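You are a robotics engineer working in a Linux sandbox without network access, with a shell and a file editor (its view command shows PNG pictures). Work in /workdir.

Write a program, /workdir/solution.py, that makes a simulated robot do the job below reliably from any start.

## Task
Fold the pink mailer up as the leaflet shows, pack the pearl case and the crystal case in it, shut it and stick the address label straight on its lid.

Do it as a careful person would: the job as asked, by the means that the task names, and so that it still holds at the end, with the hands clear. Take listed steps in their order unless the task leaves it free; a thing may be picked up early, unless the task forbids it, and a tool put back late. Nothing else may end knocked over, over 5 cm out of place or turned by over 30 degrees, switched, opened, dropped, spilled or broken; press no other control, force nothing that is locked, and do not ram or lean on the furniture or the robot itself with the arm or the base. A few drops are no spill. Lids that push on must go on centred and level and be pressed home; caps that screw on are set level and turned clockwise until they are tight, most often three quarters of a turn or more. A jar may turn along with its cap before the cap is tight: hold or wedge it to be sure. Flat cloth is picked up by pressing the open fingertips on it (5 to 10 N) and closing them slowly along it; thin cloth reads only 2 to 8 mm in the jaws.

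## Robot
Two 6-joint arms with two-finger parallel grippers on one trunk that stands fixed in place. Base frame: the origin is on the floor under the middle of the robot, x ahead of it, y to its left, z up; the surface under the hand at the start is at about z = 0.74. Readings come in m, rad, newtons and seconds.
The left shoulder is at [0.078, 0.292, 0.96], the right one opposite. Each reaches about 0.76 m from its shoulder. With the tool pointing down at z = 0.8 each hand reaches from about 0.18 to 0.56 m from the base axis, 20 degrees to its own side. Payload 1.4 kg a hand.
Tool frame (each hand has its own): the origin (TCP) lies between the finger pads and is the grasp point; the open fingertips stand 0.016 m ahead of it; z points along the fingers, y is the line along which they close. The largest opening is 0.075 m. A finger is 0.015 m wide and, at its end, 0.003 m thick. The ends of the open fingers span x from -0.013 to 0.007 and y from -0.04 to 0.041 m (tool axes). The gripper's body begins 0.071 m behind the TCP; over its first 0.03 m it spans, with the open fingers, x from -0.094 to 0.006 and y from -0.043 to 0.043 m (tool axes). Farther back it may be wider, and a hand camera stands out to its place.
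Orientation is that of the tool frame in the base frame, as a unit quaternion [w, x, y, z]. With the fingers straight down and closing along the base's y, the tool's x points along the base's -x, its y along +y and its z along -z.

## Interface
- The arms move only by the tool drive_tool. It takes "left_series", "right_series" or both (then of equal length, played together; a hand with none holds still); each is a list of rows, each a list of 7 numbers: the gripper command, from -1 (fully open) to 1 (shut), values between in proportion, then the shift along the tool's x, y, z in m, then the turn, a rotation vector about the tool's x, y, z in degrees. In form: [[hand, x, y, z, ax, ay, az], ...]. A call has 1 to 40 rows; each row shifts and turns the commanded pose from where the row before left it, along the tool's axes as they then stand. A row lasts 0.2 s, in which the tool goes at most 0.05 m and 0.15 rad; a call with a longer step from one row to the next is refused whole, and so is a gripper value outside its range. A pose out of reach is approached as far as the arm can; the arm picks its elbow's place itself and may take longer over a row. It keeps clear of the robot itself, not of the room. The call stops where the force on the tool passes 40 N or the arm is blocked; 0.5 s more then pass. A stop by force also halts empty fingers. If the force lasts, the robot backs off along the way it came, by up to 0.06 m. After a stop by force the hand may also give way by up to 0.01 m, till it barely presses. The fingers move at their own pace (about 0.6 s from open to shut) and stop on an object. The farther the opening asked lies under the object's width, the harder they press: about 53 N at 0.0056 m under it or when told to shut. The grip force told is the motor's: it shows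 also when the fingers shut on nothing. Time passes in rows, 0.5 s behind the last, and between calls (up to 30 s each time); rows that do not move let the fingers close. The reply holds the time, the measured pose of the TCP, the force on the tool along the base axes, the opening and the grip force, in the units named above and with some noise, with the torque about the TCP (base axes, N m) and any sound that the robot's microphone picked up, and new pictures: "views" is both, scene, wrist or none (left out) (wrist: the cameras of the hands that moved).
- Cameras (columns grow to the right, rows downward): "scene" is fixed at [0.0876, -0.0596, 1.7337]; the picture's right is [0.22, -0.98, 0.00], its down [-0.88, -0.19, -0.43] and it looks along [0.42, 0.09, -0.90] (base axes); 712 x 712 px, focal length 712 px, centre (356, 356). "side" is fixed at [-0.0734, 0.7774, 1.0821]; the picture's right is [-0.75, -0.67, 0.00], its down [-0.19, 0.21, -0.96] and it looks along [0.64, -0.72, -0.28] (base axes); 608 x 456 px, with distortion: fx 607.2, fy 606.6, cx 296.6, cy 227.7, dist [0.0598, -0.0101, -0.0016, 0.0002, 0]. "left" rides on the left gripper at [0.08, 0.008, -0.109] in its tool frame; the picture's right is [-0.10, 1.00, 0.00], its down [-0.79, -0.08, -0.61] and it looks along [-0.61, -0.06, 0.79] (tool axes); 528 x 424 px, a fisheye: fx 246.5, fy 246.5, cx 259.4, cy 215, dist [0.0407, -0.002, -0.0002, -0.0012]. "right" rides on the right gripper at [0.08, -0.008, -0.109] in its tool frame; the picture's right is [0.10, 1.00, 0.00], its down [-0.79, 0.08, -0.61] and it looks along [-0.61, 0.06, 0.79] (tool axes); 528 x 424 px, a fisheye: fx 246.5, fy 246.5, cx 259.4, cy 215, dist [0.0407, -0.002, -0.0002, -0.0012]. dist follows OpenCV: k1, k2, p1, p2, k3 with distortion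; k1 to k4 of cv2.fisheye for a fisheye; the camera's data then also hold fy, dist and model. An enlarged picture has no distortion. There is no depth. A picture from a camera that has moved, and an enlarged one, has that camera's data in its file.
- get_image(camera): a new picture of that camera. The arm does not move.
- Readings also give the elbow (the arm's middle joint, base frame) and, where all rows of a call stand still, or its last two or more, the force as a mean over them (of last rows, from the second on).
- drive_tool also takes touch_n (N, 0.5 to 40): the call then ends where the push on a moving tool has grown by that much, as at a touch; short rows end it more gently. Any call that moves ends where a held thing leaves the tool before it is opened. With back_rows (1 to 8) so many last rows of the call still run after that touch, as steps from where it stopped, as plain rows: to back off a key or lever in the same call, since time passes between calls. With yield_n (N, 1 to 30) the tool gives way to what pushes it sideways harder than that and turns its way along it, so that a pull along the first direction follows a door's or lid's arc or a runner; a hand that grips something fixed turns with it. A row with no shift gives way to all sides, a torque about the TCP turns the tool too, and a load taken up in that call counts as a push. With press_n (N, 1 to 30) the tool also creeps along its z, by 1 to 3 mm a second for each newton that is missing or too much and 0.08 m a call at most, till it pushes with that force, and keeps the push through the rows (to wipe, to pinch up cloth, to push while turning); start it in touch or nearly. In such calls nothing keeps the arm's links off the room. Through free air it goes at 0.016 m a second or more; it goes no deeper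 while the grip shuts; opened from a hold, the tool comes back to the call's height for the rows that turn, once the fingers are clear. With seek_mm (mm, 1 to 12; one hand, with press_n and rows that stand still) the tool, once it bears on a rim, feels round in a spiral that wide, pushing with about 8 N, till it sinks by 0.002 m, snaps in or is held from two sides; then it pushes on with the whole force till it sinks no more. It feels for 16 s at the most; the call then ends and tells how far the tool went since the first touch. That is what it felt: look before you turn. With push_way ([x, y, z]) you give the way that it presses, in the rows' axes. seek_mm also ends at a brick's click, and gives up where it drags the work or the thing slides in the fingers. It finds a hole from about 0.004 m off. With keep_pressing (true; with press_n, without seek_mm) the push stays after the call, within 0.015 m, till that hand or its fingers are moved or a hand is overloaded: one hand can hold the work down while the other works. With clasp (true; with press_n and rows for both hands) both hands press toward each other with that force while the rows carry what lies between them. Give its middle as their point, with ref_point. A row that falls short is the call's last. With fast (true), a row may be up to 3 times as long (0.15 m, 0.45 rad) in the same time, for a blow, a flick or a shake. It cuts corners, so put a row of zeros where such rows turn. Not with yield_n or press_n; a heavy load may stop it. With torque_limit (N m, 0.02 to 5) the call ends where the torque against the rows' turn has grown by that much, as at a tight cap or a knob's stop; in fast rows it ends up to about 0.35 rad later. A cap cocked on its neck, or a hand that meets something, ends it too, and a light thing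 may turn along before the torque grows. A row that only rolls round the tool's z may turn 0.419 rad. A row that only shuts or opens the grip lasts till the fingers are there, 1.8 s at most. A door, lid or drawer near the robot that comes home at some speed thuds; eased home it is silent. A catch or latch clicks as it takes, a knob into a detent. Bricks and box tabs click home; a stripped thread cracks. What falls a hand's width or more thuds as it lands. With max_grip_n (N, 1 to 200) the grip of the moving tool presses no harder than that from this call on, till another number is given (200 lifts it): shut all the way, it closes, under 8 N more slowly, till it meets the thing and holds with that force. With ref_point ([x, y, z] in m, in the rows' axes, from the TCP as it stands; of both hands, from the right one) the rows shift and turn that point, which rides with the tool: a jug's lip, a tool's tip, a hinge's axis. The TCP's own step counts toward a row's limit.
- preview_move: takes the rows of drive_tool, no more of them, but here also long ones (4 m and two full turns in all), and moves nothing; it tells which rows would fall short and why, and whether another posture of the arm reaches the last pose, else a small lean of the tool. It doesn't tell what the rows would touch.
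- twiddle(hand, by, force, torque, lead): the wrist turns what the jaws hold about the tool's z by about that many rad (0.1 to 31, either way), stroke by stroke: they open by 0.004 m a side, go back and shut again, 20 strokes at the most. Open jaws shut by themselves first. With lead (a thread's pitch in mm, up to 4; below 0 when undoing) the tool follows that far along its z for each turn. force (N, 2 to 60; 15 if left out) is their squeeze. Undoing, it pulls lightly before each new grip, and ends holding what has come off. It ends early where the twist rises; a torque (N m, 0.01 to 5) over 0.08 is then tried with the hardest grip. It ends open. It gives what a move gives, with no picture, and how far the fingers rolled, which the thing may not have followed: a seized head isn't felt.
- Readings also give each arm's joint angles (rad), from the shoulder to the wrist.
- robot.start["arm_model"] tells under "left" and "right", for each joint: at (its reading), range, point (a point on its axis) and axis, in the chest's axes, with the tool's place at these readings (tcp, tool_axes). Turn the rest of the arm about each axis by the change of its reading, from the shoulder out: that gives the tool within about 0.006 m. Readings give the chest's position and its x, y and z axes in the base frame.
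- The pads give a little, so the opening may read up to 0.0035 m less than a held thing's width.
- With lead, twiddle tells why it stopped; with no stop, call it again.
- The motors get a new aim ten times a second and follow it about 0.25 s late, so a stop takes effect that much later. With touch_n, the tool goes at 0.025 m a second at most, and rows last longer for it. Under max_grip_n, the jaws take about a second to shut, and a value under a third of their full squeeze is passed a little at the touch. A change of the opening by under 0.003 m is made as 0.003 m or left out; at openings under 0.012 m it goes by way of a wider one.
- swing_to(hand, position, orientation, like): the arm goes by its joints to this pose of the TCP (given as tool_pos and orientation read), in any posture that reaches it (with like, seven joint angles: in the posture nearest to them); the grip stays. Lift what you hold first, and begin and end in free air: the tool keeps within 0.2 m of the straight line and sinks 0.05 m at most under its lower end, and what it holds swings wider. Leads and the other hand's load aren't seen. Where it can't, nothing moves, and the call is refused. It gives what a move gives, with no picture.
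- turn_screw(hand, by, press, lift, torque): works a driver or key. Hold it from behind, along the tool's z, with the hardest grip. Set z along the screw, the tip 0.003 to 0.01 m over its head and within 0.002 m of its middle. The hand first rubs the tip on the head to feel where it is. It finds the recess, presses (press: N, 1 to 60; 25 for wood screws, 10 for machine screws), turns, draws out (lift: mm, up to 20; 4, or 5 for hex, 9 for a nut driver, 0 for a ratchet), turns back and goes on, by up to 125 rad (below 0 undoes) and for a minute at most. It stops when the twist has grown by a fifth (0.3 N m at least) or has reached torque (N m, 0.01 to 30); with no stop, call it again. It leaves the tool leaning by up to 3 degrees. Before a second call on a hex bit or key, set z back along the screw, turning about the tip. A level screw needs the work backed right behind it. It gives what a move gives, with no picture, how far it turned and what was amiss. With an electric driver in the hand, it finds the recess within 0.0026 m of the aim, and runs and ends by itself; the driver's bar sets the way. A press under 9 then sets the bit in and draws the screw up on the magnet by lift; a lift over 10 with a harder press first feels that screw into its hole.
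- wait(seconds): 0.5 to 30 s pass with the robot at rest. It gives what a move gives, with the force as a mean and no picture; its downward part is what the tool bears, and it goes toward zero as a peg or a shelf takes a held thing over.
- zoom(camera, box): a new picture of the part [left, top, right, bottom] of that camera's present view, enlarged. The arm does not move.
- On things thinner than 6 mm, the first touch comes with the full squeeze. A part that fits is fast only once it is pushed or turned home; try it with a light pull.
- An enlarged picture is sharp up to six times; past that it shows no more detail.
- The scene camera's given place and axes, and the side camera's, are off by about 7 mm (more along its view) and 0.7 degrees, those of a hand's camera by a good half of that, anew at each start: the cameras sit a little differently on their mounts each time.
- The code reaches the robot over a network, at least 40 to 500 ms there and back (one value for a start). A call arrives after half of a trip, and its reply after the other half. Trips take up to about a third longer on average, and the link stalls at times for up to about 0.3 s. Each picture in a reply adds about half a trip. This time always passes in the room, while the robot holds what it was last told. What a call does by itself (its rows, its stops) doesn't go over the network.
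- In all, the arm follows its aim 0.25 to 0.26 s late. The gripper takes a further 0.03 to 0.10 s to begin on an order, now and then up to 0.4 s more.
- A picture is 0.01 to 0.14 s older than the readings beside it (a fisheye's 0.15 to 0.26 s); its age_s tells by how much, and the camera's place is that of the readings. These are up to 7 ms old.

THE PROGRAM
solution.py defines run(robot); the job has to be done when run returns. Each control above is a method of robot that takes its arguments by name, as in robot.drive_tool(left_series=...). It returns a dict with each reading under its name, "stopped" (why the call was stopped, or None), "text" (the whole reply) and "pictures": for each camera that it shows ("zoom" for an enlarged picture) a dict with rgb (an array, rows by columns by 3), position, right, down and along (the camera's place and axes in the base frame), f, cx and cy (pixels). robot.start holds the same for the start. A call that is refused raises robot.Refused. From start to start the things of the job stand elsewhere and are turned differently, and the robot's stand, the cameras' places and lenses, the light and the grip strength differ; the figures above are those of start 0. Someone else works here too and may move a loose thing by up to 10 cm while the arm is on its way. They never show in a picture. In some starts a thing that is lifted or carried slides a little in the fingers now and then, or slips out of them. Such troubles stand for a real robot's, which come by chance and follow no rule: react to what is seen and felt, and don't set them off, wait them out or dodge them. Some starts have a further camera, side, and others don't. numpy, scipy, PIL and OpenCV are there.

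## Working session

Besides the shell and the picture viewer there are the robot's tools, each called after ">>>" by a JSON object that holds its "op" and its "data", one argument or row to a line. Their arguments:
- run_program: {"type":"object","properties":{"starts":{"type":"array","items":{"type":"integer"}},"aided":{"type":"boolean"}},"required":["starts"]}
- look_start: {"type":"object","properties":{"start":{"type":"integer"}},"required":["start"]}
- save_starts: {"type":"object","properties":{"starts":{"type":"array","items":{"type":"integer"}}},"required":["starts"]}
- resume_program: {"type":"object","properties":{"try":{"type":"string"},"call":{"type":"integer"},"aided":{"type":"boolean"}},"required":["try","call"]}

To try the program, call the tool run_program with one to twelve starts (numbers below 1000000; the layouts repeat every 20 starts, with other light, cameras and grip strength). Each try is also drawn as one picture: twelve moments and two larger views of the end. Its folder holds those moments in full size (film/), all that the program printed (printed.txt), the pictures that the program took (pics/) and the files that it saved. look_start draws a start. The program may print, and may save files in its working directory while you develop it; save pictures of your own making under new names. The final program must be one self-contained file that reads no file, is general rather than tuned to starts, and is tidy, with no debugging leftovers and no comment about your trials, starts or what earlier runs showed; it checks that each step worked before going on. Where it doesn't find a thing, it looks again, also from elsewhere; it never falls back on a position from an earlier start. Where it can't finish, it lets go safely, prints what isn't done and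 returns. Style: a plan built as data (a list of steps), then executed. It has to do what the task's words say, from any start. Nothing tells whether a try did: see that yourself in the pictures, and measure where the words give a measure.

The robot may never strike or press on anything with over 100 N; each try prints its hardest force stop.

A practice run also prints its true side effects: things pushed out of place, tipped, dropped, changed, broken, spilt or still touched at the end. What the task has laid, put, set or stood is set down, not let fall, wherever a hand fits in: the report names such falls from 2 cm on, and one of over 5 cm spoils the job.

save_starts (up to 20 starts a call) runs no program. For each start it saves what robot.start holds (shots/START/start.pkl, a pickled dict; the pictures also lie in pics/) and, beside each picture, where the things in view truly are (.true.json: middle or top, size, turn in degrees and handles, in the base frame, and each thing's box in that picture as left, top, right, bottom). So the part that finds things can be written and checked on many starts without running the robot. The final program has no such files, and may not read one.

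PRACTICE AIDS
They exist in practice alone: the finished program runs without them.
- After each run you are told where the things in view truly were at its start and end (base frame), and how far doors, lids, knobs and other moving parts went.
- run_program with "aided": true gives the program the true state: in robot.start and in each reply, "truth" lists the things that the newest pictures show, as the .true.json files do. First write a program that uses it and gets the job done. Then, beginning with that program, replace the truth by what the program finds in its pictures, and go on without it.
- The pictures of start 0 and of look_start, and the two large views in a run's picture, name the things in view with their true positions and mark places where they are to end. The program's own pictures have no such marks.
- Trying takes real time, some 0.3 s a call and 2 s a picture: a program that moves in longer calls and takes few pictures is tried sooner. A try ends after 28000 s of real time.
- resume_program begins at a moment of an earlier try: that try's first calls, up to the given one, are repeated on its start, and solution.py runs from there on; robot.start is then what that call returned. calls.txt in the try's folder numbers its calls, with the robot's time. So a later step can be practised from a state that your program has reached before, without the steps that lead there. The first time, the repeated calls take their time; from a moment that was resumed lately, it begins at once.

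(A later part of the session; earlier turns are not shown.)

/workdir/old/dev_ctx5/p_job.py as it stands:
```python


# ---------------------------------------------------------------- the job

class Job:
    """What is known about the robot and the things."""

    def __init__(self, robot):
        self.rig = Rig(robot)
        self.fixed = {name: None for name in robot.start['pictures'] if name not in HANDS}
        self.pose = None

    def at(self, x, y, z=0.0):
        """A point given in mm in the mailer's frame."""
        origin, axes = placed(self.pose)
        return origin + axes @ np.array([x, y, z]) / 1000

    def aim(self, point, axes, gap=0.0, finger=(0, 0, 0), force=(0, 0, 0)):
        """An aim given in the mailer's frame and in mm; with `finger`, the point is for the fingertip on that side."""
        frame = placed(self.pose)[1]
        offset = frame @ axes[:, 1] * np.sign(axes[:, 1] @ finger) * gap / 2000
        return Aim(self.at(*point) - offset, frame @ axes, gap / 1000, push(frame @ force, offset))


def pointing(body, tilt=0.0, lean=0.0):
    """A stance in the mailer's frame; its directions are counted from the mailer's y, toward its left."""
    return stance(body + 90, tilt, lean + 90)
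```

```bash
cd /workdir/dev && cat p_job.py | head -330
```

```text
# ---------------------------------------------------------------- carrying moves out

TRAY_FLOOR = (0.16, 0.1, 0.02)     # where a case is clear of the wings and the tuck flap
AMPLE = 0.014       # more room than this is no better, m
STATIONS = np.array([(x, y, yaw) for x in np.arange(0.27, 0.45, 0.01) for y in np.arange(-0.14, 0.15, 0.02)
                     for yaw in range(-138, -47, 6)])
SPOTS = np.array([(x, y, 0) for x in np.arange(0.25, 0.66, 0.025) for y in np.arange(-0.55, 0.56, 0.025)])
AROUND = np.mgrid[-0.27:0.271:0.005, -0.27:0.271:0.005].reshape(2, -1).T
BEARINGS = [(0, 0, 0), (60, 0, 0), (-70, 0, 0), (0, 20, 180), (0, 15, 90), (-70, 15, 0)]    # body, tilt and lean of a left hand that slides things
FOLLOWING = 0.62    # the share of the fingertips' way that a thing under them follows
POSTS = [(0.35, 0.25, 0), (0.30, 0.42, 70), (0.42, 0.19, 0), (0.30, 0.17, -50)]    # where the left hand looks round from: x, y, body
DETOURS = list(product((0, -0.07, -0.15, 0.06), (0, 0.08, 0.16), (0, 0.05, 0.11)))


def rehearse(moves, before=()):
    """The fingertip poses that moves lead each hand through, thinned out: tips, axes and gaps."""
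    last, kept = dict(before), {}
    for move in moves:
        for i, one in enumerate(move.aims, 1):
            one = last[move.hand] = completed(one, last.get(move.hand, one))
            poses = kept.setdefault(move.hand, [])
            least = 0.002 if i == len(move.aims) else 0.01
            if all(np.linalg.norm(one.tip - p.tip) + 0.1 * np.linalg.norm(one.axes - p.axes) + abs(one.gap - p.gap) > least for p in poses):
                poses.append(one)
    return {hand: [np.array(column) for column in list(zip(*poses))[:3]] for hand, poses in kept.items()}


def moved(one, pose):
    """An aim of a thing's own frame in the base frame."""
    origin, axes = placed(pose)
    changes = {'tip': lambda v: origin + axes @ v, 'axes': lambda v: axes @ v, 'push': lambda v: np.r_[axes @ v[:3], axes @ v[3:]]}
    return one._replace(**{key: change(getattr(one, key)) for key, change in changes.items() if getattr(one, key) is not None})


class Job:
    """What is known about the things, and the means to move among them."""

    def __init__(self, robot):
        self.rig = Rig(robot)
        self.poses = {}
        self.angles = dict.fromkeys(list(PANELS)[1:], 0.0)
        self.packed = set()
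        self.room = None
        self.busy = {}      # the hands that touch something, with their last aims in that thing's frame
        self.carried = {}   # what each hand carries
        self.pinch = None

    def fingertip(self, hand):
        """Where a hand is in the mailer's frame."""
        origin, axes = placed(self.poses['mailer'])
        return axes.T @ (self.rig.where(hand)[0] - origin)

    def blocks(self, but=None):
        """The cases that lie on the table."""
        return {name: Block(self.poses[name], size) for name, size in CASES.items()
                if name not in (but, *self.packed, *self.carried.values())}

    def state(self):
        return np.r_[self.poses['mailer'], [self.angles[name] for name in CREASES]]

    def card(self):
        return cKDTree(in_room(self.poses['mailer'], card_points(self.angles)))

    def lookout(self, hand):
        return Aim(np.array([0.35, np.clip(self.poses['mailer'][1], -0.1, 0.1) + SIGN[hand] * 0.25, 0.94]), DOWN,
                   0.0 if hand in self.carried else OPENING)

    def leeway(self, hand, tips, axes, gaps, blocks=(), card=None):
        """By how much (m) each of these poses of a hand is within reach and clear of everything."""
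        arm = self.rig.arms[hand]
        postures = arm.read_at(tips, axes)
        balls = hull(tips, axes, gaps)
        clear = np.fmin(self.room.clearance(balls), from_blocks(BEAM[:1], hull(*arm.pose(postures), gaps))) - 0.005
        clear = np.minimum(clear, from_blocks(blocks, balls))
        if card:
            clear = np.minimum(clear, card.query(balls, distance_upper_bound=0.08)[0])
        ends = balls[..., FINGERTIPS, :]
        footing = np.where(ends[..., 2] < TABLE + 0.008, on_map(self.room.top, ends) - 0.006, 1.0)
        return np.min([(clear - BALLS).min(-1), footing.min(-1), 0.25 * (arm.margin(postures) - 0.04)], 0)

    def slack(self, aims, poses, blocks=(), card=None):
        """The least leeway of rehearsed aims, for each pose of the thing that they are meant for."""
        turns = placed(poses)[1][:, None]
        return np.min([self.leeway(hand, in_room(poses, tips), turns @ axes, gaps, blocks, card).min(1)
                       for hand, (tips, axes, gaps) in aims.items()], 0)

    def perform(self, moves, thing='mailer'):
        for verb, hand, aims, options in (move for move in moves if move.verb != 'spare'):
            for one in aims:
                self.busy[hand] = completed(one, self.busy.get(hand, one))
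            arguments = [hand, [moved(one, self.poses[thing]) for one in aims]] if hand else []
            getattr(self, verb)(*arguments, **options)

    def swing(self, hand, goal, rest=0):
        """Take the freest of many ways to the goal."""
        rig, card, blocks, other = self.rig, self.card(), self.blocks().values(), self.rig.aim[OTHER[hand]]
        rig.correct(hand, -rig.arms[hand].shift)
        tips, axes = rig.arms[hand].arc(rig.aim[hand][:2], goal[:2], 0.04)
        if np.isnan(tips).any():
            raise Trouble(f'a pose lies out of the {hand} arm\'s reach')
        bump = np.sin(np.linspace(0, np.pi, len(tips) + 1)[1:, None])
        ways = np.array([tips + np.minimum(steep * bump, 1) * detour * [1, SIGN[hand], 1] for steep in (2, 1) for detour in DETOURS])
        turns = np.broadcast_to(axes, ways.shape + (3,))
        room = np.minimum(self.leeway(hand, ways, turns, goal.gap, blocks, card),
                          apart(rig.arms, {hand: (ways, turns, goal.gap), OTHER[hand]: other[:3]}) - 0.02)
        if hand in self.carried:
            room = np.minimum(room, card.query(ways, distance_upper_bound=0.08)[0] - 0.04)
        best = np.argmin((np.clip(AMPLE - room, 0, None) ** 2).sum(1) + 2e-4 * np.abs(ways - tips).max(1).sum(1))
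        log_way(hand, room[best], best)
        way = [Aim(tip, turned, goal.gap, FREE) for tip, turned in zip(ways[best], axes)]
        rig.travel({hand: way[(len(way) - 1) % 2::2]}, rest=rest, carrying=hand in self.carried)

    def withdraw(self, hand):
        if hand not in self.busy and np.linalg.norm(self.rig.aim[hand].tip - self.lookout(hand).tip) > 0.05:
            self.swing(hand, self.lookout(hand), rest=2)

    def approach(self, hand, aims, by):
        self.withdraw(OTHER[hand])
        self.swing(hand, aims[0], rest=2)
        if by:
            self.glance(hand, by)

    def play(self, ways, **options):
        stop = self.rig.play(ways, carrying=bool(self.carried.keys() & ways.keys()), **options)
        if stop:
            raise Trouble(f'a hand was stopped: {stop}')

    def go(self, hand, aims, settle=False, **options):
        self.play({hand: aims}, **options)
        if settle:
            self.rig.settle(hand)

    def leave(self, hand, aims, **options):
        self.carried.pop(hand, None)
        if aims:
            self.go(hand, aims, **options)
        self.busy.pop(hand, None)
        self.swing(hand, self.lookout(hand), rest=2)

    def hold(self, seconds):
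        self.rig.call('wait', seconds=seconds)

    def holds(self, hand, width):
        return abs(self.rig.gap(hand) + 0.002 - width) < 0.005

    def held(self, hand, _, name, width):
        if not self.holds(hand, width):
            raise Trouble(f'the {name} is not in the fingers')
        self.carried[hand] = name

    def recover(self):
        """Let go of whatever the hands touch, but not of the label, and draw them back."""
        for hand in sorted(self.busy, key=self.rig.gap, reverse=True):
            now, arm = self.rig.aim[hand], self.rig.arms[hand]
            gap = 0.0 if self.carried.get(hand) == 'label' else min(max(self.rig.gap(hand), now.gap) + 0.012, OPENING)
            ways = now.tip + np.array([(0.045, 0.035), (0.045, 0), (0, 0.035), (0.015, 0)]) @ [UP, -now.axes[:, 2]]
            clear = ways[np.argmax(arm.margin(arm.read_at(ways, np.array([now.axes] * 4))) > 0.01)]
            self.rig.play({hand: [Aim(push=FREE), Aim(gap=gap, rows=3), Aim(clear)]}, step=0.015, max_grip_n=200 if gap else 30)
            if gap:
                self.carried.pop(hand, None)
            del self.busy[hand]
            self.withdraw(hand)

    # ------------------------------------------------------------ looking

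    def glance(self, hand, name):
        """Check from close by that a thing is still in its place, and learn how far the hand is off there."""
        view, pose, tip = self.rig.see(hand), self.poses[name], self.rig.aim[hand].tip
        if name == 'mailer':
            edges, kind = card_edges([view], self.state()), OF_CARD
        elif name == 'label':
            edges, kind = label_edges([view], pose, FEEDER[2]), OF_LABEL
        else:
            edges, kind = case_edges([view], name, pose, self.state()), OF_BLOCK
        shift, share = seeming_shift(view, edges[0], kind, tip)
        log_glance(self, hand, name, view, shift, share)
        if share < 0.35 or np.linalg.norm(shift) > 0.008:
            raise Trouble(f'the {name} is not where it was')
        self.rig.correct(hand, -shift)

    def close_views(self):
        """What the free hands' cameras and the fixed ones show of the mailer."""
        free = [hand for hand in HANDS if hand not in self.busy]
        for hand in free:
            self.withdraw(hand)
        points = in_room(self.poses['mailer'], card_points(self.angles, True))
        return [view for view in [self.rig.see(hand) for hand in free] + [self.rig.see(name, points, 20) for name in self.rig.fixed] if view]

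    def look_round(self):
        """More and more views of the whole table, from one post after another."""
        free, views = [hand for hand in HANDS if hand not in self.busy], []
        for x, y, body in POSTS:
            posts = {hand: self.lookout(hand)._replace(tip=np.array([x, SIGN[hand] * y, 0.98]), axes=stance(SIGN[hand] * body, 10, 180)) for hand in free}
            self.rig.travel({hand: self.rig.direct(hand, post) for hand, post in posts.items()}, rest=2)
            views += [self.rig.see(name) for name in (*free, *self.rig.fixed)]
            yield views

    def look(self, bent=None):
        """Find the mailer anew; `bent` tells which creases should have changed, and to what."""
        bent, before, pose = bent or {}, dict(self.angles), self.poses['mailer']
        raised = [name for name in CREASES if name in bent or abs(before[name]) > 4]
        self.angles.update(bent)
        for views in chain([self.close_views()], self.look_round()):
            fits = [find_card(views[-6:], pose, self.angles, bent)]
            if fits[0][2] < 0.68:
                fits += [find_card(views[-6:], start, before, raised) for start in (pose, pink_middle(views, pose, before))]
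            found, angles, share = max(fits, key=lambda fit: fit[2])
            log_look(self, views[-6:], bent, found, angles, share)
            if share > 0.58:
                self.poses['mailer'], self.angles = found, angles
                return views
        raise Trouble('the mailer is not to be seen')

    def locate(self, *names, least=1):
        """Find cases or the label anew, from at least so many posts."""
        missing = set(names)
        for count, views in enumerate(self.look_round(), 1):
            for name in sorted(missing) if count >= least else ():
                pose, share = find_label(views) if name == 'label' else find_case(views, name, self.state())
                log_locate(self, views, name, pose, share)
                if share > (0.7 if count < len(POSTS) else 0.5):
                    self.poses[name] = pose
                    missing.remove(name)
            if not missing:
                return views
        raise Trouble(f'the {missing.pop()} is not to be seen')

    # ------------------------------------------------------------ making room for a step

    def lying(self, poses, blocks=()):
        """By how much the mailer, folded as it is, would keep clear of things and on the table at these poses."""
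        points = card_points(self.angles)
        points = in_room(poses, points[np.unique((points / 0.02).round(), axis=0, return_index=True)[1]])
        base = in_room(poses, card_points({}, True)[:4])
        clear = np.minimum(self.room.clearance(points), from_blocks(blocks, points))
        return np.minimum(clear.min(-1) - 0.002, on_map(self.room.top, base).min(-1) + 0.015)

    def rating(self, aims, poses, blocks=()):
        rating = self.lying(poses, blocks)
        fit = rating > min(-0.005, np.median(rating))
        if fit.any():
            rating[fit] = np.minimum(rating[fit], self.slack(aims, poses[fit], blocks))
        return np.where(fit, np.minimum(rating, AMPLE), -1.0)

    def route(self, goal):
        """Poses that lead the mailer to the goal, bulging as far as it takes to pass things by."""
        start, middle = self.poses['mailer'], np.array([[0, 0.043, 0]])
        spin = wrap(goal[2] - start[2])
        ends = in_room(np.array([start, goal]), middle)[:, 0]
        t = np.linspace(0, 1, int(max(abs(spin) / 5, np.linalg.norm(ends[1] - ends[0]) / 0.012)) + 3)[:, None]
        turned = start * UP + t * spin * UP
        straight = turned + ends[0] + t * (ends[1] - ends[0]) - in_room(turned, middle)[:, 0]
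        bulges = np.array([(x, y, 0) for x in np.arange(-0.08, 0.09, 0.02) for y in np.arange(-0.08, 0.09, 0.02)])
        routes = straight + np.sin(np.pi * t) * bulges[:, None]
        cost = (np.clip(0.01 - self.lying(routes), 0, None) ** 2).mean(1) + 2e-4 * np.linalg.norm(bulges, axis=1)
        return routes[cost.argmin()]

    def make_room(self, moves):
        """Shift the mailer, and any case that is in the way, till the moves can be made."""
        aims = rehearse(moves, self.busy)
        for _ in range(16):
            here, blocks = self.poses['mailer'], self.blocks()
            if self.rating(aims, here[None], blocks.values())[0] >= 0:
                return
            poses = np.vstack([STATIONS, here])
            far = np.abs(np.c_[poses[:, :2] - here[:2], poses[:, 1], wrap(poses[:, 2] + 90)]) @ [0.02, 0.02, 0.03, 0.0002]
            rating = self.rating(aims, poses, blocks.values())
            if not self.busy and (rating - far).max() < 0.75 * AMPLE - far.min():
                rating = np.maximum(rating, self.rating(aims, poses) - 0.25 * AMPLE)
            goal = poses[np.argmax(rating - far)]
            log('  room', here.round(3), '->', goal.round(3), f'rating {rating[np.argmax(rating - far)] * 1000:.0f}')
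            if self.rating(aims, goal[None])[0] < 0:
                break
            route = self.route(goal)
            swept = np.vstack([in_room(route, card_points(self.angles)).reshape(-1, 3)] + [
                hull(in_room(goal, tips), placed(goal)[1] @ axes, gaps).reshape(-1, 3) for tips, axes, gaps in aims.values()])
            crowding = [name for name, block in blocks.items() if from_blocks([block], swept).min() < 0.012]
            if crowding and not self.busy:
                self.stow(crowding, swept)
            else:
                self.shift(route)
            self.look()
        raise Trouble('there is no room to work on the mailer')

    def shift(self, route):
        """Take the mailer along the route, or along its first part: by its front wall if that stands free."""
        if self.busy:
            return self.tow(route)
        reach = {hand: np.cumprod(self.slack(rehearse(take_front(self, hand)), route) > 0).sum() for hand in HANDS}
        hand, shut = max(reach, key=reach.get), self.angles['lid'] > 45
        if shut or self.angles['front'] < 70 or reach[hand] < 3:
            return self.drag('mailer', route, card_points(self.angles) + CARD / 2 * UP, 0.0545 if shut else CARD)
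        self.perform(take_front(self, hand))
        self.tow(route[:reach[hand]])
        self.perform(release_front(self, hand))

    def tow(self, route):
        """Lead the mailer along the route with the hand that holds it."""
        (hand, grip), = self.busy.items()
        self.go(hand, [moved(grip._replace(push=FREE), pose) for pose in route] + [moved(grip, route[-1])], step=0.008, rest=2)
        self.poses['mailer'] = route[-1]

    def strokes(self, name, route, points, height):
        """For each hand, ways to bear on a thing's level top while it goes along the route: (steps that work, tips, axes)."""
        top = cKDTree(points[np.abs(points[:, 2] - height) < 0.003, :2])
        off = cKDTree(AROUND[top.query(AROUND)[0] > 0.007])
        raised = cKDTree(np.vstack([points[points[:, 2] > height + 0.004], UP]))
        spots = top.data[np.unique((top.data / 0.025).round(), axis=0, return_index=True)[1]]
        way = [np.c_[spots, np.full(len(spots), height)]]
        for a, b in zip(route, route[1:]):
            way.append(way[-1] + (in_room(b, way[-1]) - in_room(a, way[-1])) @ placed(b)[1] * (1 / FOLLOWING - 1))
        tips, (origins, turns) = in_room(route, way), placed(route)
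        gone = np.linalg.norm(tips - tips[0], axis=-1)
        footing = np.minimum(off.query(np.array(way)[..., :2])[0] - 0.014 - 0.1 * gone, 0.12 - gone)
        strokes = {hand: [] for hand in HANDS}
        for hand, (body, tilt, lean) in product(set(HANDS) - set(self.carried), BEARINGS):
            axes = stance(SIGN[hand] * body, tilt, SIGN[hand] * lean)
            ends = tips + 0.005 * np.sin(np.radians(tilt)) * UP
            balls = (hull(ends, axes, 0.014) - origins[:, None, None]) @ turns[:, None]
            rooms = [self.leeway(hand, ends + over * UP, np.broadcast_to(axes, ends.shape + (3,)), 0.014, self.blocks(name).values())
                     for over in (0, 0.07)] + [footing, (raised.query(balls, distance_upper_bound=0.06)[0] - BALLS).min(-1) - 0.004]
            steps = np.cumprod(np.min(rooms, 0) > 0, 0).sum(0)
            strokes[hand] += [(count, ends[:, i], axes) for i, count in enumerate(steps) if count > 2]
        return strokes

    def drag(self, name, route, points, height):
        """Slide a thing along the first part of the route under the fingertips: of both hands if they can, for one cannot turn it."""
        strokes = self.strokes(name, route, points, height)
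```

```bash
cd /workdir/dev && cat p_job.py | tail -n +331; cat n_cases.py g_room.py
```

```text
        teams = [(0.01 * one[0], {hand: one}) for hand in HANDS for one in strokes[hand]]
        teams += [(min(a[0], b[0]) + 25 * min(np.linalg.norm(a[1][0] - b[1][0]), 0.24), {'left': a, 'right': b})
                  for a in strokes['left'] for b in strokes['right'] if a[1][0, 1] > b[1][0, 1] + 0.09]
        for _, team in sorted(teams, key=lambda team: -team[0]):
            count = min(steps for steps, _, _ in team.values())
            poses = {hand: (tips[:count], np.array([axes] * count), 0.014) for hand, (_, tips, axes) in team.items()}
            if len(team) == 1 or apart(self.rig.arms, poses).min() > 0.02:
                break
        else:
            raise Trouble(f'no hand can slide the {name}')
        log('  drag', name, count, 'of', len(route), [(h, t[0].round(2), a[0][:, 0].round(1)) for h, (t, a, _) in poses.items()])

        def over(hand, i, height, force=0, pull=0, rows=1):
            tips, axes, gap = poses[hand]
            return Aim(tips[i] + height * UP, axes[i], gap, push(pull * unit(tips[i] - tips[i - 1]) - force * UP), rows)

        for hand in team:
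            self.swing(hand, over(hand, 0, 0.07))
        self.busy.update(dict.fromkeys(team))
        self.play({h: [over(h, 0, 0.005), over(h, 0, 0, rows=2), over(h, 0, 0, 5.5)] for h in team}, rest=1)
        self.play({h: [over(h, i, 0, 5.5, 3.3) for i in range(1, count)] for h in team}, step=0.012, rest=2)
        self.poses[name] = route[count - 1]
        self.play({h: [over(h, -1, 0, 3), over(h, -1, 0), over(h, -1, 0.07)] for h in team})
        for hand in team:
            self.leave(hand, [])

    # ------------------------------------------------------------ moving the cases

    def ways_to_take(self, name, candidates):
        """Those of the grips by which the case can be taken, each with its leeway."""
        pose, blocks, card = self.poses[name][None], self.blocks(name).values(), self.card()
        rated = [(self.slack(rehearse(take(name, grip, 2)), pose, blocks, card)[0], grip) for grip in candidates]
        return [(min(room, AMPLE), grip) for room, grip in rated if room > 0]

    def carry(self, name, grip, goal, floor=0):
        """Take a case to the goal, or back to where it was if it cannot be set down there."""
        start = self.poses[name]
        try:
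            self.perform(take(name, grip), name)
            self.poses[name] = goal
            self.perform(put(name, grip, floor), name)
        except Trouble:
            if grip.hand in self.carried and self.holds(grip.hand, grip.width / 1000):
                self.poses[name] = start
                self.play({grip.hand: [Aim(np.r_[self.rig.aim[grip.hand].tip[:2], TABLE + CARRY / 1000], push=FREE)]})
                self.perform(put(name, grip), name)
            self.carried.clear()
            raise

    def stow(self, names, swept):
        """Set one of these cases down well away from the swept points, where it will be easy to pack."""
        self.locate(*names)
        away = cKDTree(swept[swept[:, 2] < TABLE + 0.06, :2]).query(SPOTS[:, :2])[0]
        for name in names:
            blocks, free = self.blocks(name).values(), self.bare(name)
            merit = np.minimum(away, 0.14) - 0.15 * np.linalg.norm(SPOTS[:, :2] - self.poses[name][:2], axis=1)
            spots = SPOTS[np.argsort(-np.where((free > 0.055) & (away > 0.055), merit, -1))[:30]]
            goals = (spots[:, None] + np.arange(0, 180, 20)[:, None] * UP).reshape(-1, 3)
            handy = np.max([self.slack(rehearse(take(name, grip)), goals, blocks) for grip in grips(name, [PACKING_LEAN])], 0)
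            for _, grip in sorted(self.ways_to_take(name, grips(name, (20, 35, 5, 50, -15), True)), key=lambda way: -way[0]):
                both = np.concatenate([goals, goals + 180 * UP])
                room = np.minimum(self.slack(rehearse(put(name, grip)), both, blocks), np.tile(handy, 2))
                if room.max() > 0.005:
                    goal = both[np.argmax(np.minimum(room, AMPLE) - 0.0003 * np.tile(np.arange(len(goals)) // 9, 2))]
                    log('  stow', name, self.poses[name].round(3), grip, goal.round(3))
                    return self.carry(name, grip, goal)
        self.fetch(names[0])

    def bare(self, name):
        """How much bare table there is round each spot, if this case is not counted."""
        places = SPOTS + TABLE * UP
        return np.min([on_map(self.room.top, places), self.room.clearance(places), from_blocks(self.blocks(name).values(), places) - 0.02], 0)

    def fetch(self, name):
        """Slide a case that no hand can take to the nearest spot where one can."""
        start, blocks, card = self.poses[name], self.blocks(name).values(), self.card()
        goals = SPOTS[(self.bare(name) > 0.045) & (card.query(SPOTS + TABLE * UP)[0] > 0.05)] + start * UP
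        room = np.max([self.slack(rehearse(take(name, grip, 2)), goals, blocks, card) for grip in grips(name, (35, 5))], 0)
        goal = goals[np.argmax(np.minimum(room, AMPLE) - 0.15 * np.linalg.norm(goals - start, axis=1))]
        length, width, height = CASES[name]
        top = AROUND[(np.abs(AROUND) < [length / 2, width / 2]).all(1)]
        self.drag(name, np.linspace(start, goal, 12), np.c_[top, np.full(len(top), height)], height)


# ---------------------------------------------------------------- the steps; each one checks that it has worked

def measure(job):
    job.poses['mailer'] = calibrate(job.rig)


def survey(job):
    views = job.locate('label', *CASES, least=3)
    job.room = Room(views, job.poses['mailer'], Block(feeder_pose(job.poses['label']), FEEDER))
    job.look()


def bend(job, wanted, moves, *arguments):
    """Make the moves unless the creases are at the wanted angles already: {crease: (least, usual, most)}."""
    def amiss():
        return [name for name, (least, _, most) in wanted.items() if not least <= job.angles[name] <= most]

    if amiss():
        job.make_room(moves(job, *arguments))
        job.perform(moves(job, *arguments))
        job.look({name: usual for name, (_, usual, _) in wanted.items()})
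    for name in amiss():
        raise Trouble(f'the {name} stands at {job.angles[name]:.0f} degrees')


def lock(job, hand, moves):
    """Roll a side wall over and lock it."""
    walls = [f'{hand} {name}' for name in ('outer', 'top', 'inner')]
    if not latched(job, hand):
        job.make_room(moves(job))
        job.perform(moves(job))
        job.look(dict(zip(walls + ['back'], [89.7] * 4)) if latched(job, hand) else dict(zip(walls + ['back'], (51, 40, 72, 70))))
    if not latched(job, hand) or min(job.angles[name] for name in walls + ['back']) < 80:
        raise Trouble(f'the {hand} wall has not locked')


def pack(job, name, place):
    """Take a case and set it down on the tray's floor, `place` mm right of the middle."""
    def in_tray(grip):
        return np.r_[in_room(job.poses['mailer'], [(place / 1000, 0.004, 0)])[0, :2], job.poses['mailer'][2] + 90 - grip.body]

    for _ in range(5):
        job.locate(name)
        corners = in_room(job.poses[name], [(x, y, 0) for x in (-0.5, 0.5) for y in (-0.5, 0.5)] * np.array(CASES[name]))
        if from_blocks([Block(job.poses['mailer'], TRAY_FLOOR, -0.01)], corners).max() < 0:
            return job.packed.add(name)
        job.make_room([go('left', *[aim((place, 4, z), pointing(0, PACKING_LEAN, 180), 55) for z in (7, CARRY)])])
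        ways = [(min(room, job.slack(rehearse(put(name, grip, 1.6)), in_tray(grip)[None])[0]), grip)
                for room, grip in job.ways_to_take(name, grips(name, [PACKING_LEAN]))]
        room, grip = max(ways, default=(0, None))
        log('  pack', name, room, grip)
        if room > 0:
            job.carry(name, grip, in_tray(grip), 1.6)
        else:
            job.stow([name], job.card().data)
        job.look()
    raise Trouble(f'the {name} is not in the mailer')


def peel_label(job):
    job.locate('label')
    job.room.feeder = Block(feeder_pose(job.poses['label']), np.subtract(FEEDER, 0.014))     # now the fingers have to come close to it
    for pinch in PINCHES:
        if job.slack(rehearse(peel(pinch)), job.poses['label'][None])[0] > 0 and job.rating(rehearse(stick(pinch)), STATIONS).max() > 0.005:
            break
    else:
        raise Trouble('no hand can reach the label')
    log('  pinch', pinch)
    job.pinch = pinch
    job.make_room(stick(pinch))
    job.perform(peel(pinch), 'label')
    job.busy.clear()
    job.withdraw(pinch.hand)
    views = [job.rig.see(name) for name in (pinch.hand, *job.rig.fixed)]
    share = borne_out(views, label_edges(views, job.poses['label'], FEEDER[2]), OF_LABEL, 0.002)
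    log('  note left on feeder', round(share, 2))
    if share > 0.5:
        job.carried.clear()
        raise Trouble('the label is still on its feeder')


def label_on_lid(job):
    """Where on the lid the label lies (mm)."""
    views, (origin, axes) = job.look(), placed(job.poses['mailer'])
    pose, share = fit_label(views, np.r_[(origin + axes @ np.r_[LABEL_AT, 0] / 1000)[:2], job.poses['mailer'][2]], LID_TOP / 1000)
    log_case(job, views, 'label', (pose, share))
    if share < 0.4:
        raise Trouble('the label is not on the lid')
    return 1000 * (axes.T @ (placed(pose)[0] - origin))[:2]


def stick_label(job):
    if job.carried:
        job.make_room(stick(job.pinch))
        job.perform(stick(job.pinch))
    label_on_lid(job)


def smooth_label(job):
    middle = label_on_lid(job)
    job.make_room(smooth('left', middle))
    job.perform(smooth('left', middle))
    label_on_lid(job)


# ---------------------------------------------------------------- the plan

PLAN = [('measure the arms against the mailer', measure),
        ('look round', survey),
        *[(f'loosen the {h} inner wall', bend, {f'{h} inner': (13, 19, 180)}, flip, h, f'{h} inner', 0, 0, 50) for h in HANDS],
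        *[step for h in HANDS for step in (
            (f'lift the {h} back ear', bend, {f'{h} back ear': (6.5, 10, 180)}, flip, h, f'{h} back ear', 72, 0, 33),
            (f'fold the {h} back ear', bend, {f'{h} back ear': (88, 98, 125)}, sweep, h, f'{h} back ear', 74, 0, 25, 0, 163,
             (-SIDE[h] * 45, -20), pointing(0, 15, SIDE[h] * 90), 1.2))],
        ('lift the front wall', bend, {'front': (12, 22, 180)}, flip, 'left', 'front', -70, -90, 45),
        ('raise the front wall', bend, {'front': (78, 87, 95)}, sweep, 'left', 'front', -66, -90, 1, 75, 150, (55, 0), pointing(0, 32, -90), 3.5),
        *[(f'fold the {h} front ear', bend, {f'{h} front ear': (86, 98, 135)}, fold_front_ear, h) for h in HANDS[::-1]],
        ('lift the back wall', bend, {'back': (24, 35, 95)}, lift_back),
        ('lock the left side wall', lock, 'left', lock_left),
        ('lock the right side wall', lock, 'right', lock_right),
        ('pack the crystal case', pack, 'crystal case', 30),
        ('pack the pearl case', pack, 'pearl case', -30),
        *[(f'fold the {h} wing', bend, {f'{h} wing': (83, 91, 100)}, fold_wing, h) for h in HANDS[::-1]],
        ('fold the tuck flap', bend, {'tuck': (52, 62, 130)}, fold_tuck),
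        ('shut the lid', bend, {'lid': (85, 90, 95)}, shut),
        ('peel the label off its feeder', peel_label),
        ('lay the label on the lid', stick_label),
        ('press the label on', smooth_label)]
TRIES = 5


def attempt(job, step, *arguments):
    """Carry a step out, afresh after each trouble. Returns the last trouble, or None if the step is done."""
    for count in range(TRIES):
        try:
            if count and job.room:
                job.recover()
                job.look()
            return step(job, *arguments)
        except Trouble as trouble:
            log('  TROUBLE', trouble)
            last = trouble
    return last


def let_go(job):
    """Leave everything lying, with the hands clear."""
    job.recover()
    if job.carried:
        job.perform(put_back(job.pinch), 'label')


def run(robot):
    job = Job(robot)
    for done, (name, *step) in enumerate(PLAN):
        trouble = attempt(job, *step)
        if trouble:
            print(f'Could not {name}: {trouble}. Not done: ' + '; '.join(name for name, *_ in PLAN[done:]) + '.')
            attempt(job, let_go)
            return
    print('The mailer is folded, packed, shut and labelled.')


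# ---------------------------------------------------------------- the cases

Grip = namedtuple('Grip', 'hand body lean width')
PACKING_LEAN = 35
CARRY = 85      # height at which a case passes over the tray's walls, mm


def grips(name, leans, across_length=False):
    """Ways to hold a case by two sides, with the hand leaning along them."""
    length, width, _ = np.array(CASES[name]) * 1000
    bodies = {0: width, 180: width} | ({90: length, -90: length} if across_length and length < 60 else {})
    return [Grip(hand, body, lean, size) for lean in leans for hand in HANDS for body, size in bodies.items()]


def on_case(grip, height, opened=None, force=0, rows=1):
    gap = 0 if opened is None else min(grip.width + opened, 75)
    return aim((0, 0, 5 + height), stance(grip.body, grip.lean, grip.body + 180), gap, force=-force * UP, rows=rows)


def take(name, grip, floor=0):
    yield approach(grip.hand, on_case(grip, floor + 70, 22), name)
    yield go(grip.hand, on_case(grip, floor + 18, 22), rest=1, settle=True)
    yield go(grip.hand, on_case(grip, floor, 22), rest=2)
    yield go(grip.hand, on_case(grip, floor), rest=3, max_grip_n=45)
    yield held(grip.hand, name, grip.width)
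    yield go(grip.hand, on_case(grip, floor + 20), on_case(grip, CARRY), step=0.02)


def put(name, grip, floor=0):
    yield approach(grip.hand, on_case(grip, CARRY), 'mailer' if floor else None)
    yield go(grip.hand, on_case(grip, floor + 10), step=0.015, rest=1, settle=True)
    yield held(grip.hand, name, grip.width)
    yield go(grip.hand, on_case(grip, floor, rows=2), on_case(grip, floor, force=2), rest=2)
    yield leave(grip.hand, on_case(grip, floor), on_case(grip, floor, 9, rows=4), on_case(grip, floor + 20, 9), on_case(grip, 95, 9), step=0.02)


# ---------------------------------------------------------------- the label

Pinch = namedtuple('Pinch', 'hand side tilt roll')      # the side that the gripper's body is on, and how the hand leans
PINCHES = [Pinch(hand, side, tilt, roll) for roll in (0, 20, 40, 60) for tilt in (35, 28, 22) for side in (1, -1) for hand in HANDS]
LID_TOP = 54.5
LABEL_AT = (20, 2.5)    # where the leaflet shows the label's middle on the lid, mm


def pinching(pinch, tilt):
    """The hand's axes with the label running out of the fingers along y and downward."""
    return pointing(pinch.side * 90, tilt, 180) @ turn(Y, pinch.roll)


def on_feeder(pinch, along, height, gap=0, rows=1):
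    """An aim for the lower fingertip, from the label's overhanging end."""
    return aim((0, along - 500 * LABEL[1], 1000 * FEEDER[2] + height), pinching(pinch, pinch.tilt), gap, -Y, rows=rows)


def peel(pinch):
    """Scoop up the end that overhangs the feeder, and draw the label off."""
    def at(*how):
        return on_feeder(pinch, *how)

    def scooping(*stages, **options):
        return go(pinch.hand, *[at(8 + 7 * t, -12 + 14 * t, 30 * (1 - t), 2) for t in stages], step=0.005, rest=2, **options)

    yield approach(pinch.hand, at(-25, 30, 30), 'label')
    yield go(pinch.hand, at(-8, -12, 30), rest=1, settle=True)
    yield go(pinch.hand, at(7.5, -12, 30), step=0.005, rest=2)
    yield scooping(0.15, 0.3, 0.45, 0.6)
    yield scooping(0.8, 1, max_grip_n=30)
    yield held(pinch.hand, 'label', 0)
    yield go(pinch.hand, at(19, 15), at(28, 35), at(35, 60), at(35, 90), step=0.005, rest=1)


def put_back(pinch):
    stages = [(35, 90), (35, 60), (28, 35), (19, 15), (15, 2), (15, 2, 10, 3), (0, 0, 10), (-8, 30, 10)]
    yield approach(pinch.hand, on_feeder(pinch, *stages[0]), None)
    yield leave(pinch.hand, *[on_feeder(pinch, *stage) for stage in stages], step=0.005)


def stick(pinch):
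    """Lay the label down from its far end on, hold it there with the other hand and slip the fingers out."""
    hand, helper, reach = pinch.hand, OTHER[pinch.hand], 59.5

    def at(angle, gap=0, back=0, height=0, rows=1):
        end = np.array([LABEL_AT[0], LABEL_AT[1] + 33, LID_TOP])
        return aim(end + turn(X, -angle) @ (-reach * Y) - back * Y + height * UP, pinching(pinch, 50), gap, -Y, rows=rows)

    def pin(height, force=0, rows=1):
        axes = pointing(SIDE[helper] * 90, 30, -SIDE[helper] * 90)
        return aim((LABEL_AT[0], LABEL_AT[1] + 14, LID_TOP + height), axes, force=-force * UP, rows=rows)

    yield approach(hand, at(43, height=45))
    yield go(hand, at(43, height=8), rest=1, settle=True)
    yield go(hand, at(40), step=0.005, rest=2)
    yield go(hand, *[at(a) for a in np.linspace(40, 5, 8)], step=0.005, rest=2)
    yield approach(helper, pin(60))
    yield go(helper, pin(6), rest=1)
    yield go(helper, pin(0), pin(0, 5), step=0.005, rest=2)
    yield go(hand, at(5, 10, rows=3), at(5, 10, 12, 1), at(5, 10, 30, 1), step=0.005, rest=1)
    yield leave(hand, at(5, 10, 45, 10), at(5, 10, 45, 60), step=0.01)
    yield leave(helper, pin(0), pin(60))


def smooth(hand, middle):
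    """Press the label on all along."""
    def at(along, height, force=0, rows=1):
        return aim((middle[0], middle[1] + along, LID_TOP + height), pointing(0), 36, force=-force * UP, rows=rows)

    yield approach(hand, at(30, 60))
    for along in (30, 15, 0, -15, -30):
        yield go(hand, at(along, 8), at(along, 0), at(along, 0, 6, 2), Aim(rows=2), at(along, 0), at(along, 8), step=0.01)
    yield leave(hand, at(-30, 60))


# ---------------------------------------------------------------- the room that the hands have

Block = namedtuple('Block', 'pose size foot', defaults=(0.0,))
BEAM = [Block((0.085, 0, 0), (0.17, 0.86, 0.085), 0.06), Block((0.0, 0, 0), (0.18, 0.3, 0.6))] + [
    Block((0.078, y, 0), (0.09, 0.1, 0.15), 0.14) for y in (-0.292, 0.292)]
HULL = np.array(  # balls that fill the hand: x, y, z from the fingertips' middle, radius (mm), and which finger they ride on
    [(85, 0, -134, 20, 0), (40, 0, -138, 9, 0), (-43, 0, -125, 30, 0), (-43, 0, -190, 34, 0)]
    + [(x, side * 35, z, 15, 0) for side in (-1, 1) for x, z in ((-3, -98), (-44, -98), (-84, -93))]
    + [(x, side * y, z, r, side) for side in (-1, 1) for x, y, z, r in (
        (1, 1, -4, 5), (1, 3, -24, 7), (-20, 3, -24, 6), (-2, 7, -48, 11), (-44, 7, -52, 10), (-4, 14, -76, 15), (-82, 14, -78, 16))], float)
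BALLS = HULL[:, 3] / 1000
FINGERTIPS = HULL[:, 2] > -10
LEAN_BACK = 0.4     # how far things that stand on the table give way per m of height; the leaflet leans back by more


def hull(tips, axes, gaps):
    """The middles of the hand's balls."""
    local = HULL[:, :3] / 1000 + np.asarray(gaps)[..., None, None] / 2 * HULL[:, 4:] * Y
    return tips[..., None, :] + local @ np.swapaxes(axes, -1, -2)


def apart(arms, poses):
    """How far the two hands and wrists are from each other at these poses: {hand: (tips, axes, gaps)}."""
    balls = []
    for hand, (tips, axes, gaps) in poses.items():
        (_, _, joint, wrist, _), _ = arms[hand].chain(arms[hand].posture(tips, axes))
        motor = unit(np.cross(wrist - joint, np.cross(UP, wrist - arms[hand].foot)))
        balls.append(np.concatenate([hull(tips, axes, gaps), np.stack([joint, wrist, wrist + 0.07 * motor], -2)], -2))
    radii = np.r_[BALLS, 0.038, 0.036, 0.036]
    gaps = np.linalg.norm(balls[0][..., None, :] - balls[1][..., None, :, :], axis=-1) - radii[:, None] - radii
    return np.nan_to_num(gaps, nan=1.0).min((-1, -2))


def from_blocks(blocks, points):
    """How far points are from the nearest of these upright blocks; negative inside."""
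    least = np.full(points.shape[:-1], 1.0)
    for pose, size, foot in blocks:
        origin, axes = placed(pose)
        out = np.abs((points - origin) @ axes - (foot + size[2] / 2) * UP) - np.array(size) / 2
        least = np.minimum(least, np.linalg.norm(np.maximum(out, 0), axis=-1) + np.minimum(out.max(-1), 0))
    return least


def depth_in(mask):
    """How far each cell of the map lies inside the mask; negative outside."""
    return (distance_transform_edt(mask) - distance_transform_edt(~mask)) * CELL


def on_map(chart, points):
    return map_coordinates(chart, np.moveaxis(points[..., :2] - GRID[0, 0, :2], -1, 0) / CELL, order=1, mode='nearest')


def disc(radius):
    return cv2.getStructuringElement(cv2.MORPH_ELLIPSE, (2 * int(radius / CELL) + 1,) * 2)


class Room:
    """A map of the bare table top, and the things on it that must not be touched."""

    def __init__(self, views, mailer, feeder):
        self.feeder = feeder
        bare = np.any([view.from_above(view.colours.wood) > 0.5 for view in views], 0).astype(np.uint8)
        bare = cv2.morphologyEx(bare, cv2.MORPH_OPEN, disc(0.005))
        corners = (in_room(mailer, np.c_[OUTLINE, 0 * OUTLINE[:, 0]]) - GRID[0, 0])[:, 1::-1] / CELL
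        blank = cv2.fillPoly(np.zeros_like(bare), [corners.round().astype(np.int32)], 1)
        _, parts = cv2.connectedComponents(bare | cv2.dilate(blank, disc(0.005)) | (from_blocks([feeder], GRID) < 0.02))
        top = cv2.morphologyEx((parts == parts[blank > 0][0]).astype(np.uint8), cv2.MORPH_CLOSE, disc(0.045)) > 0
        self.top = depth_in(top)
        self.open = depth_in(top | (GRID[..., 0] < 0.3))

    def clearance(self, points):
        """How far points are from the feeder, from the robot's body and from whatever else stands on the table."""
        return np.minimum(from_blocks(BEAM + [self.feeder], points), on_map(self.open, points) + LEAN_BACK * (points[..., 2] - TABLE))
```

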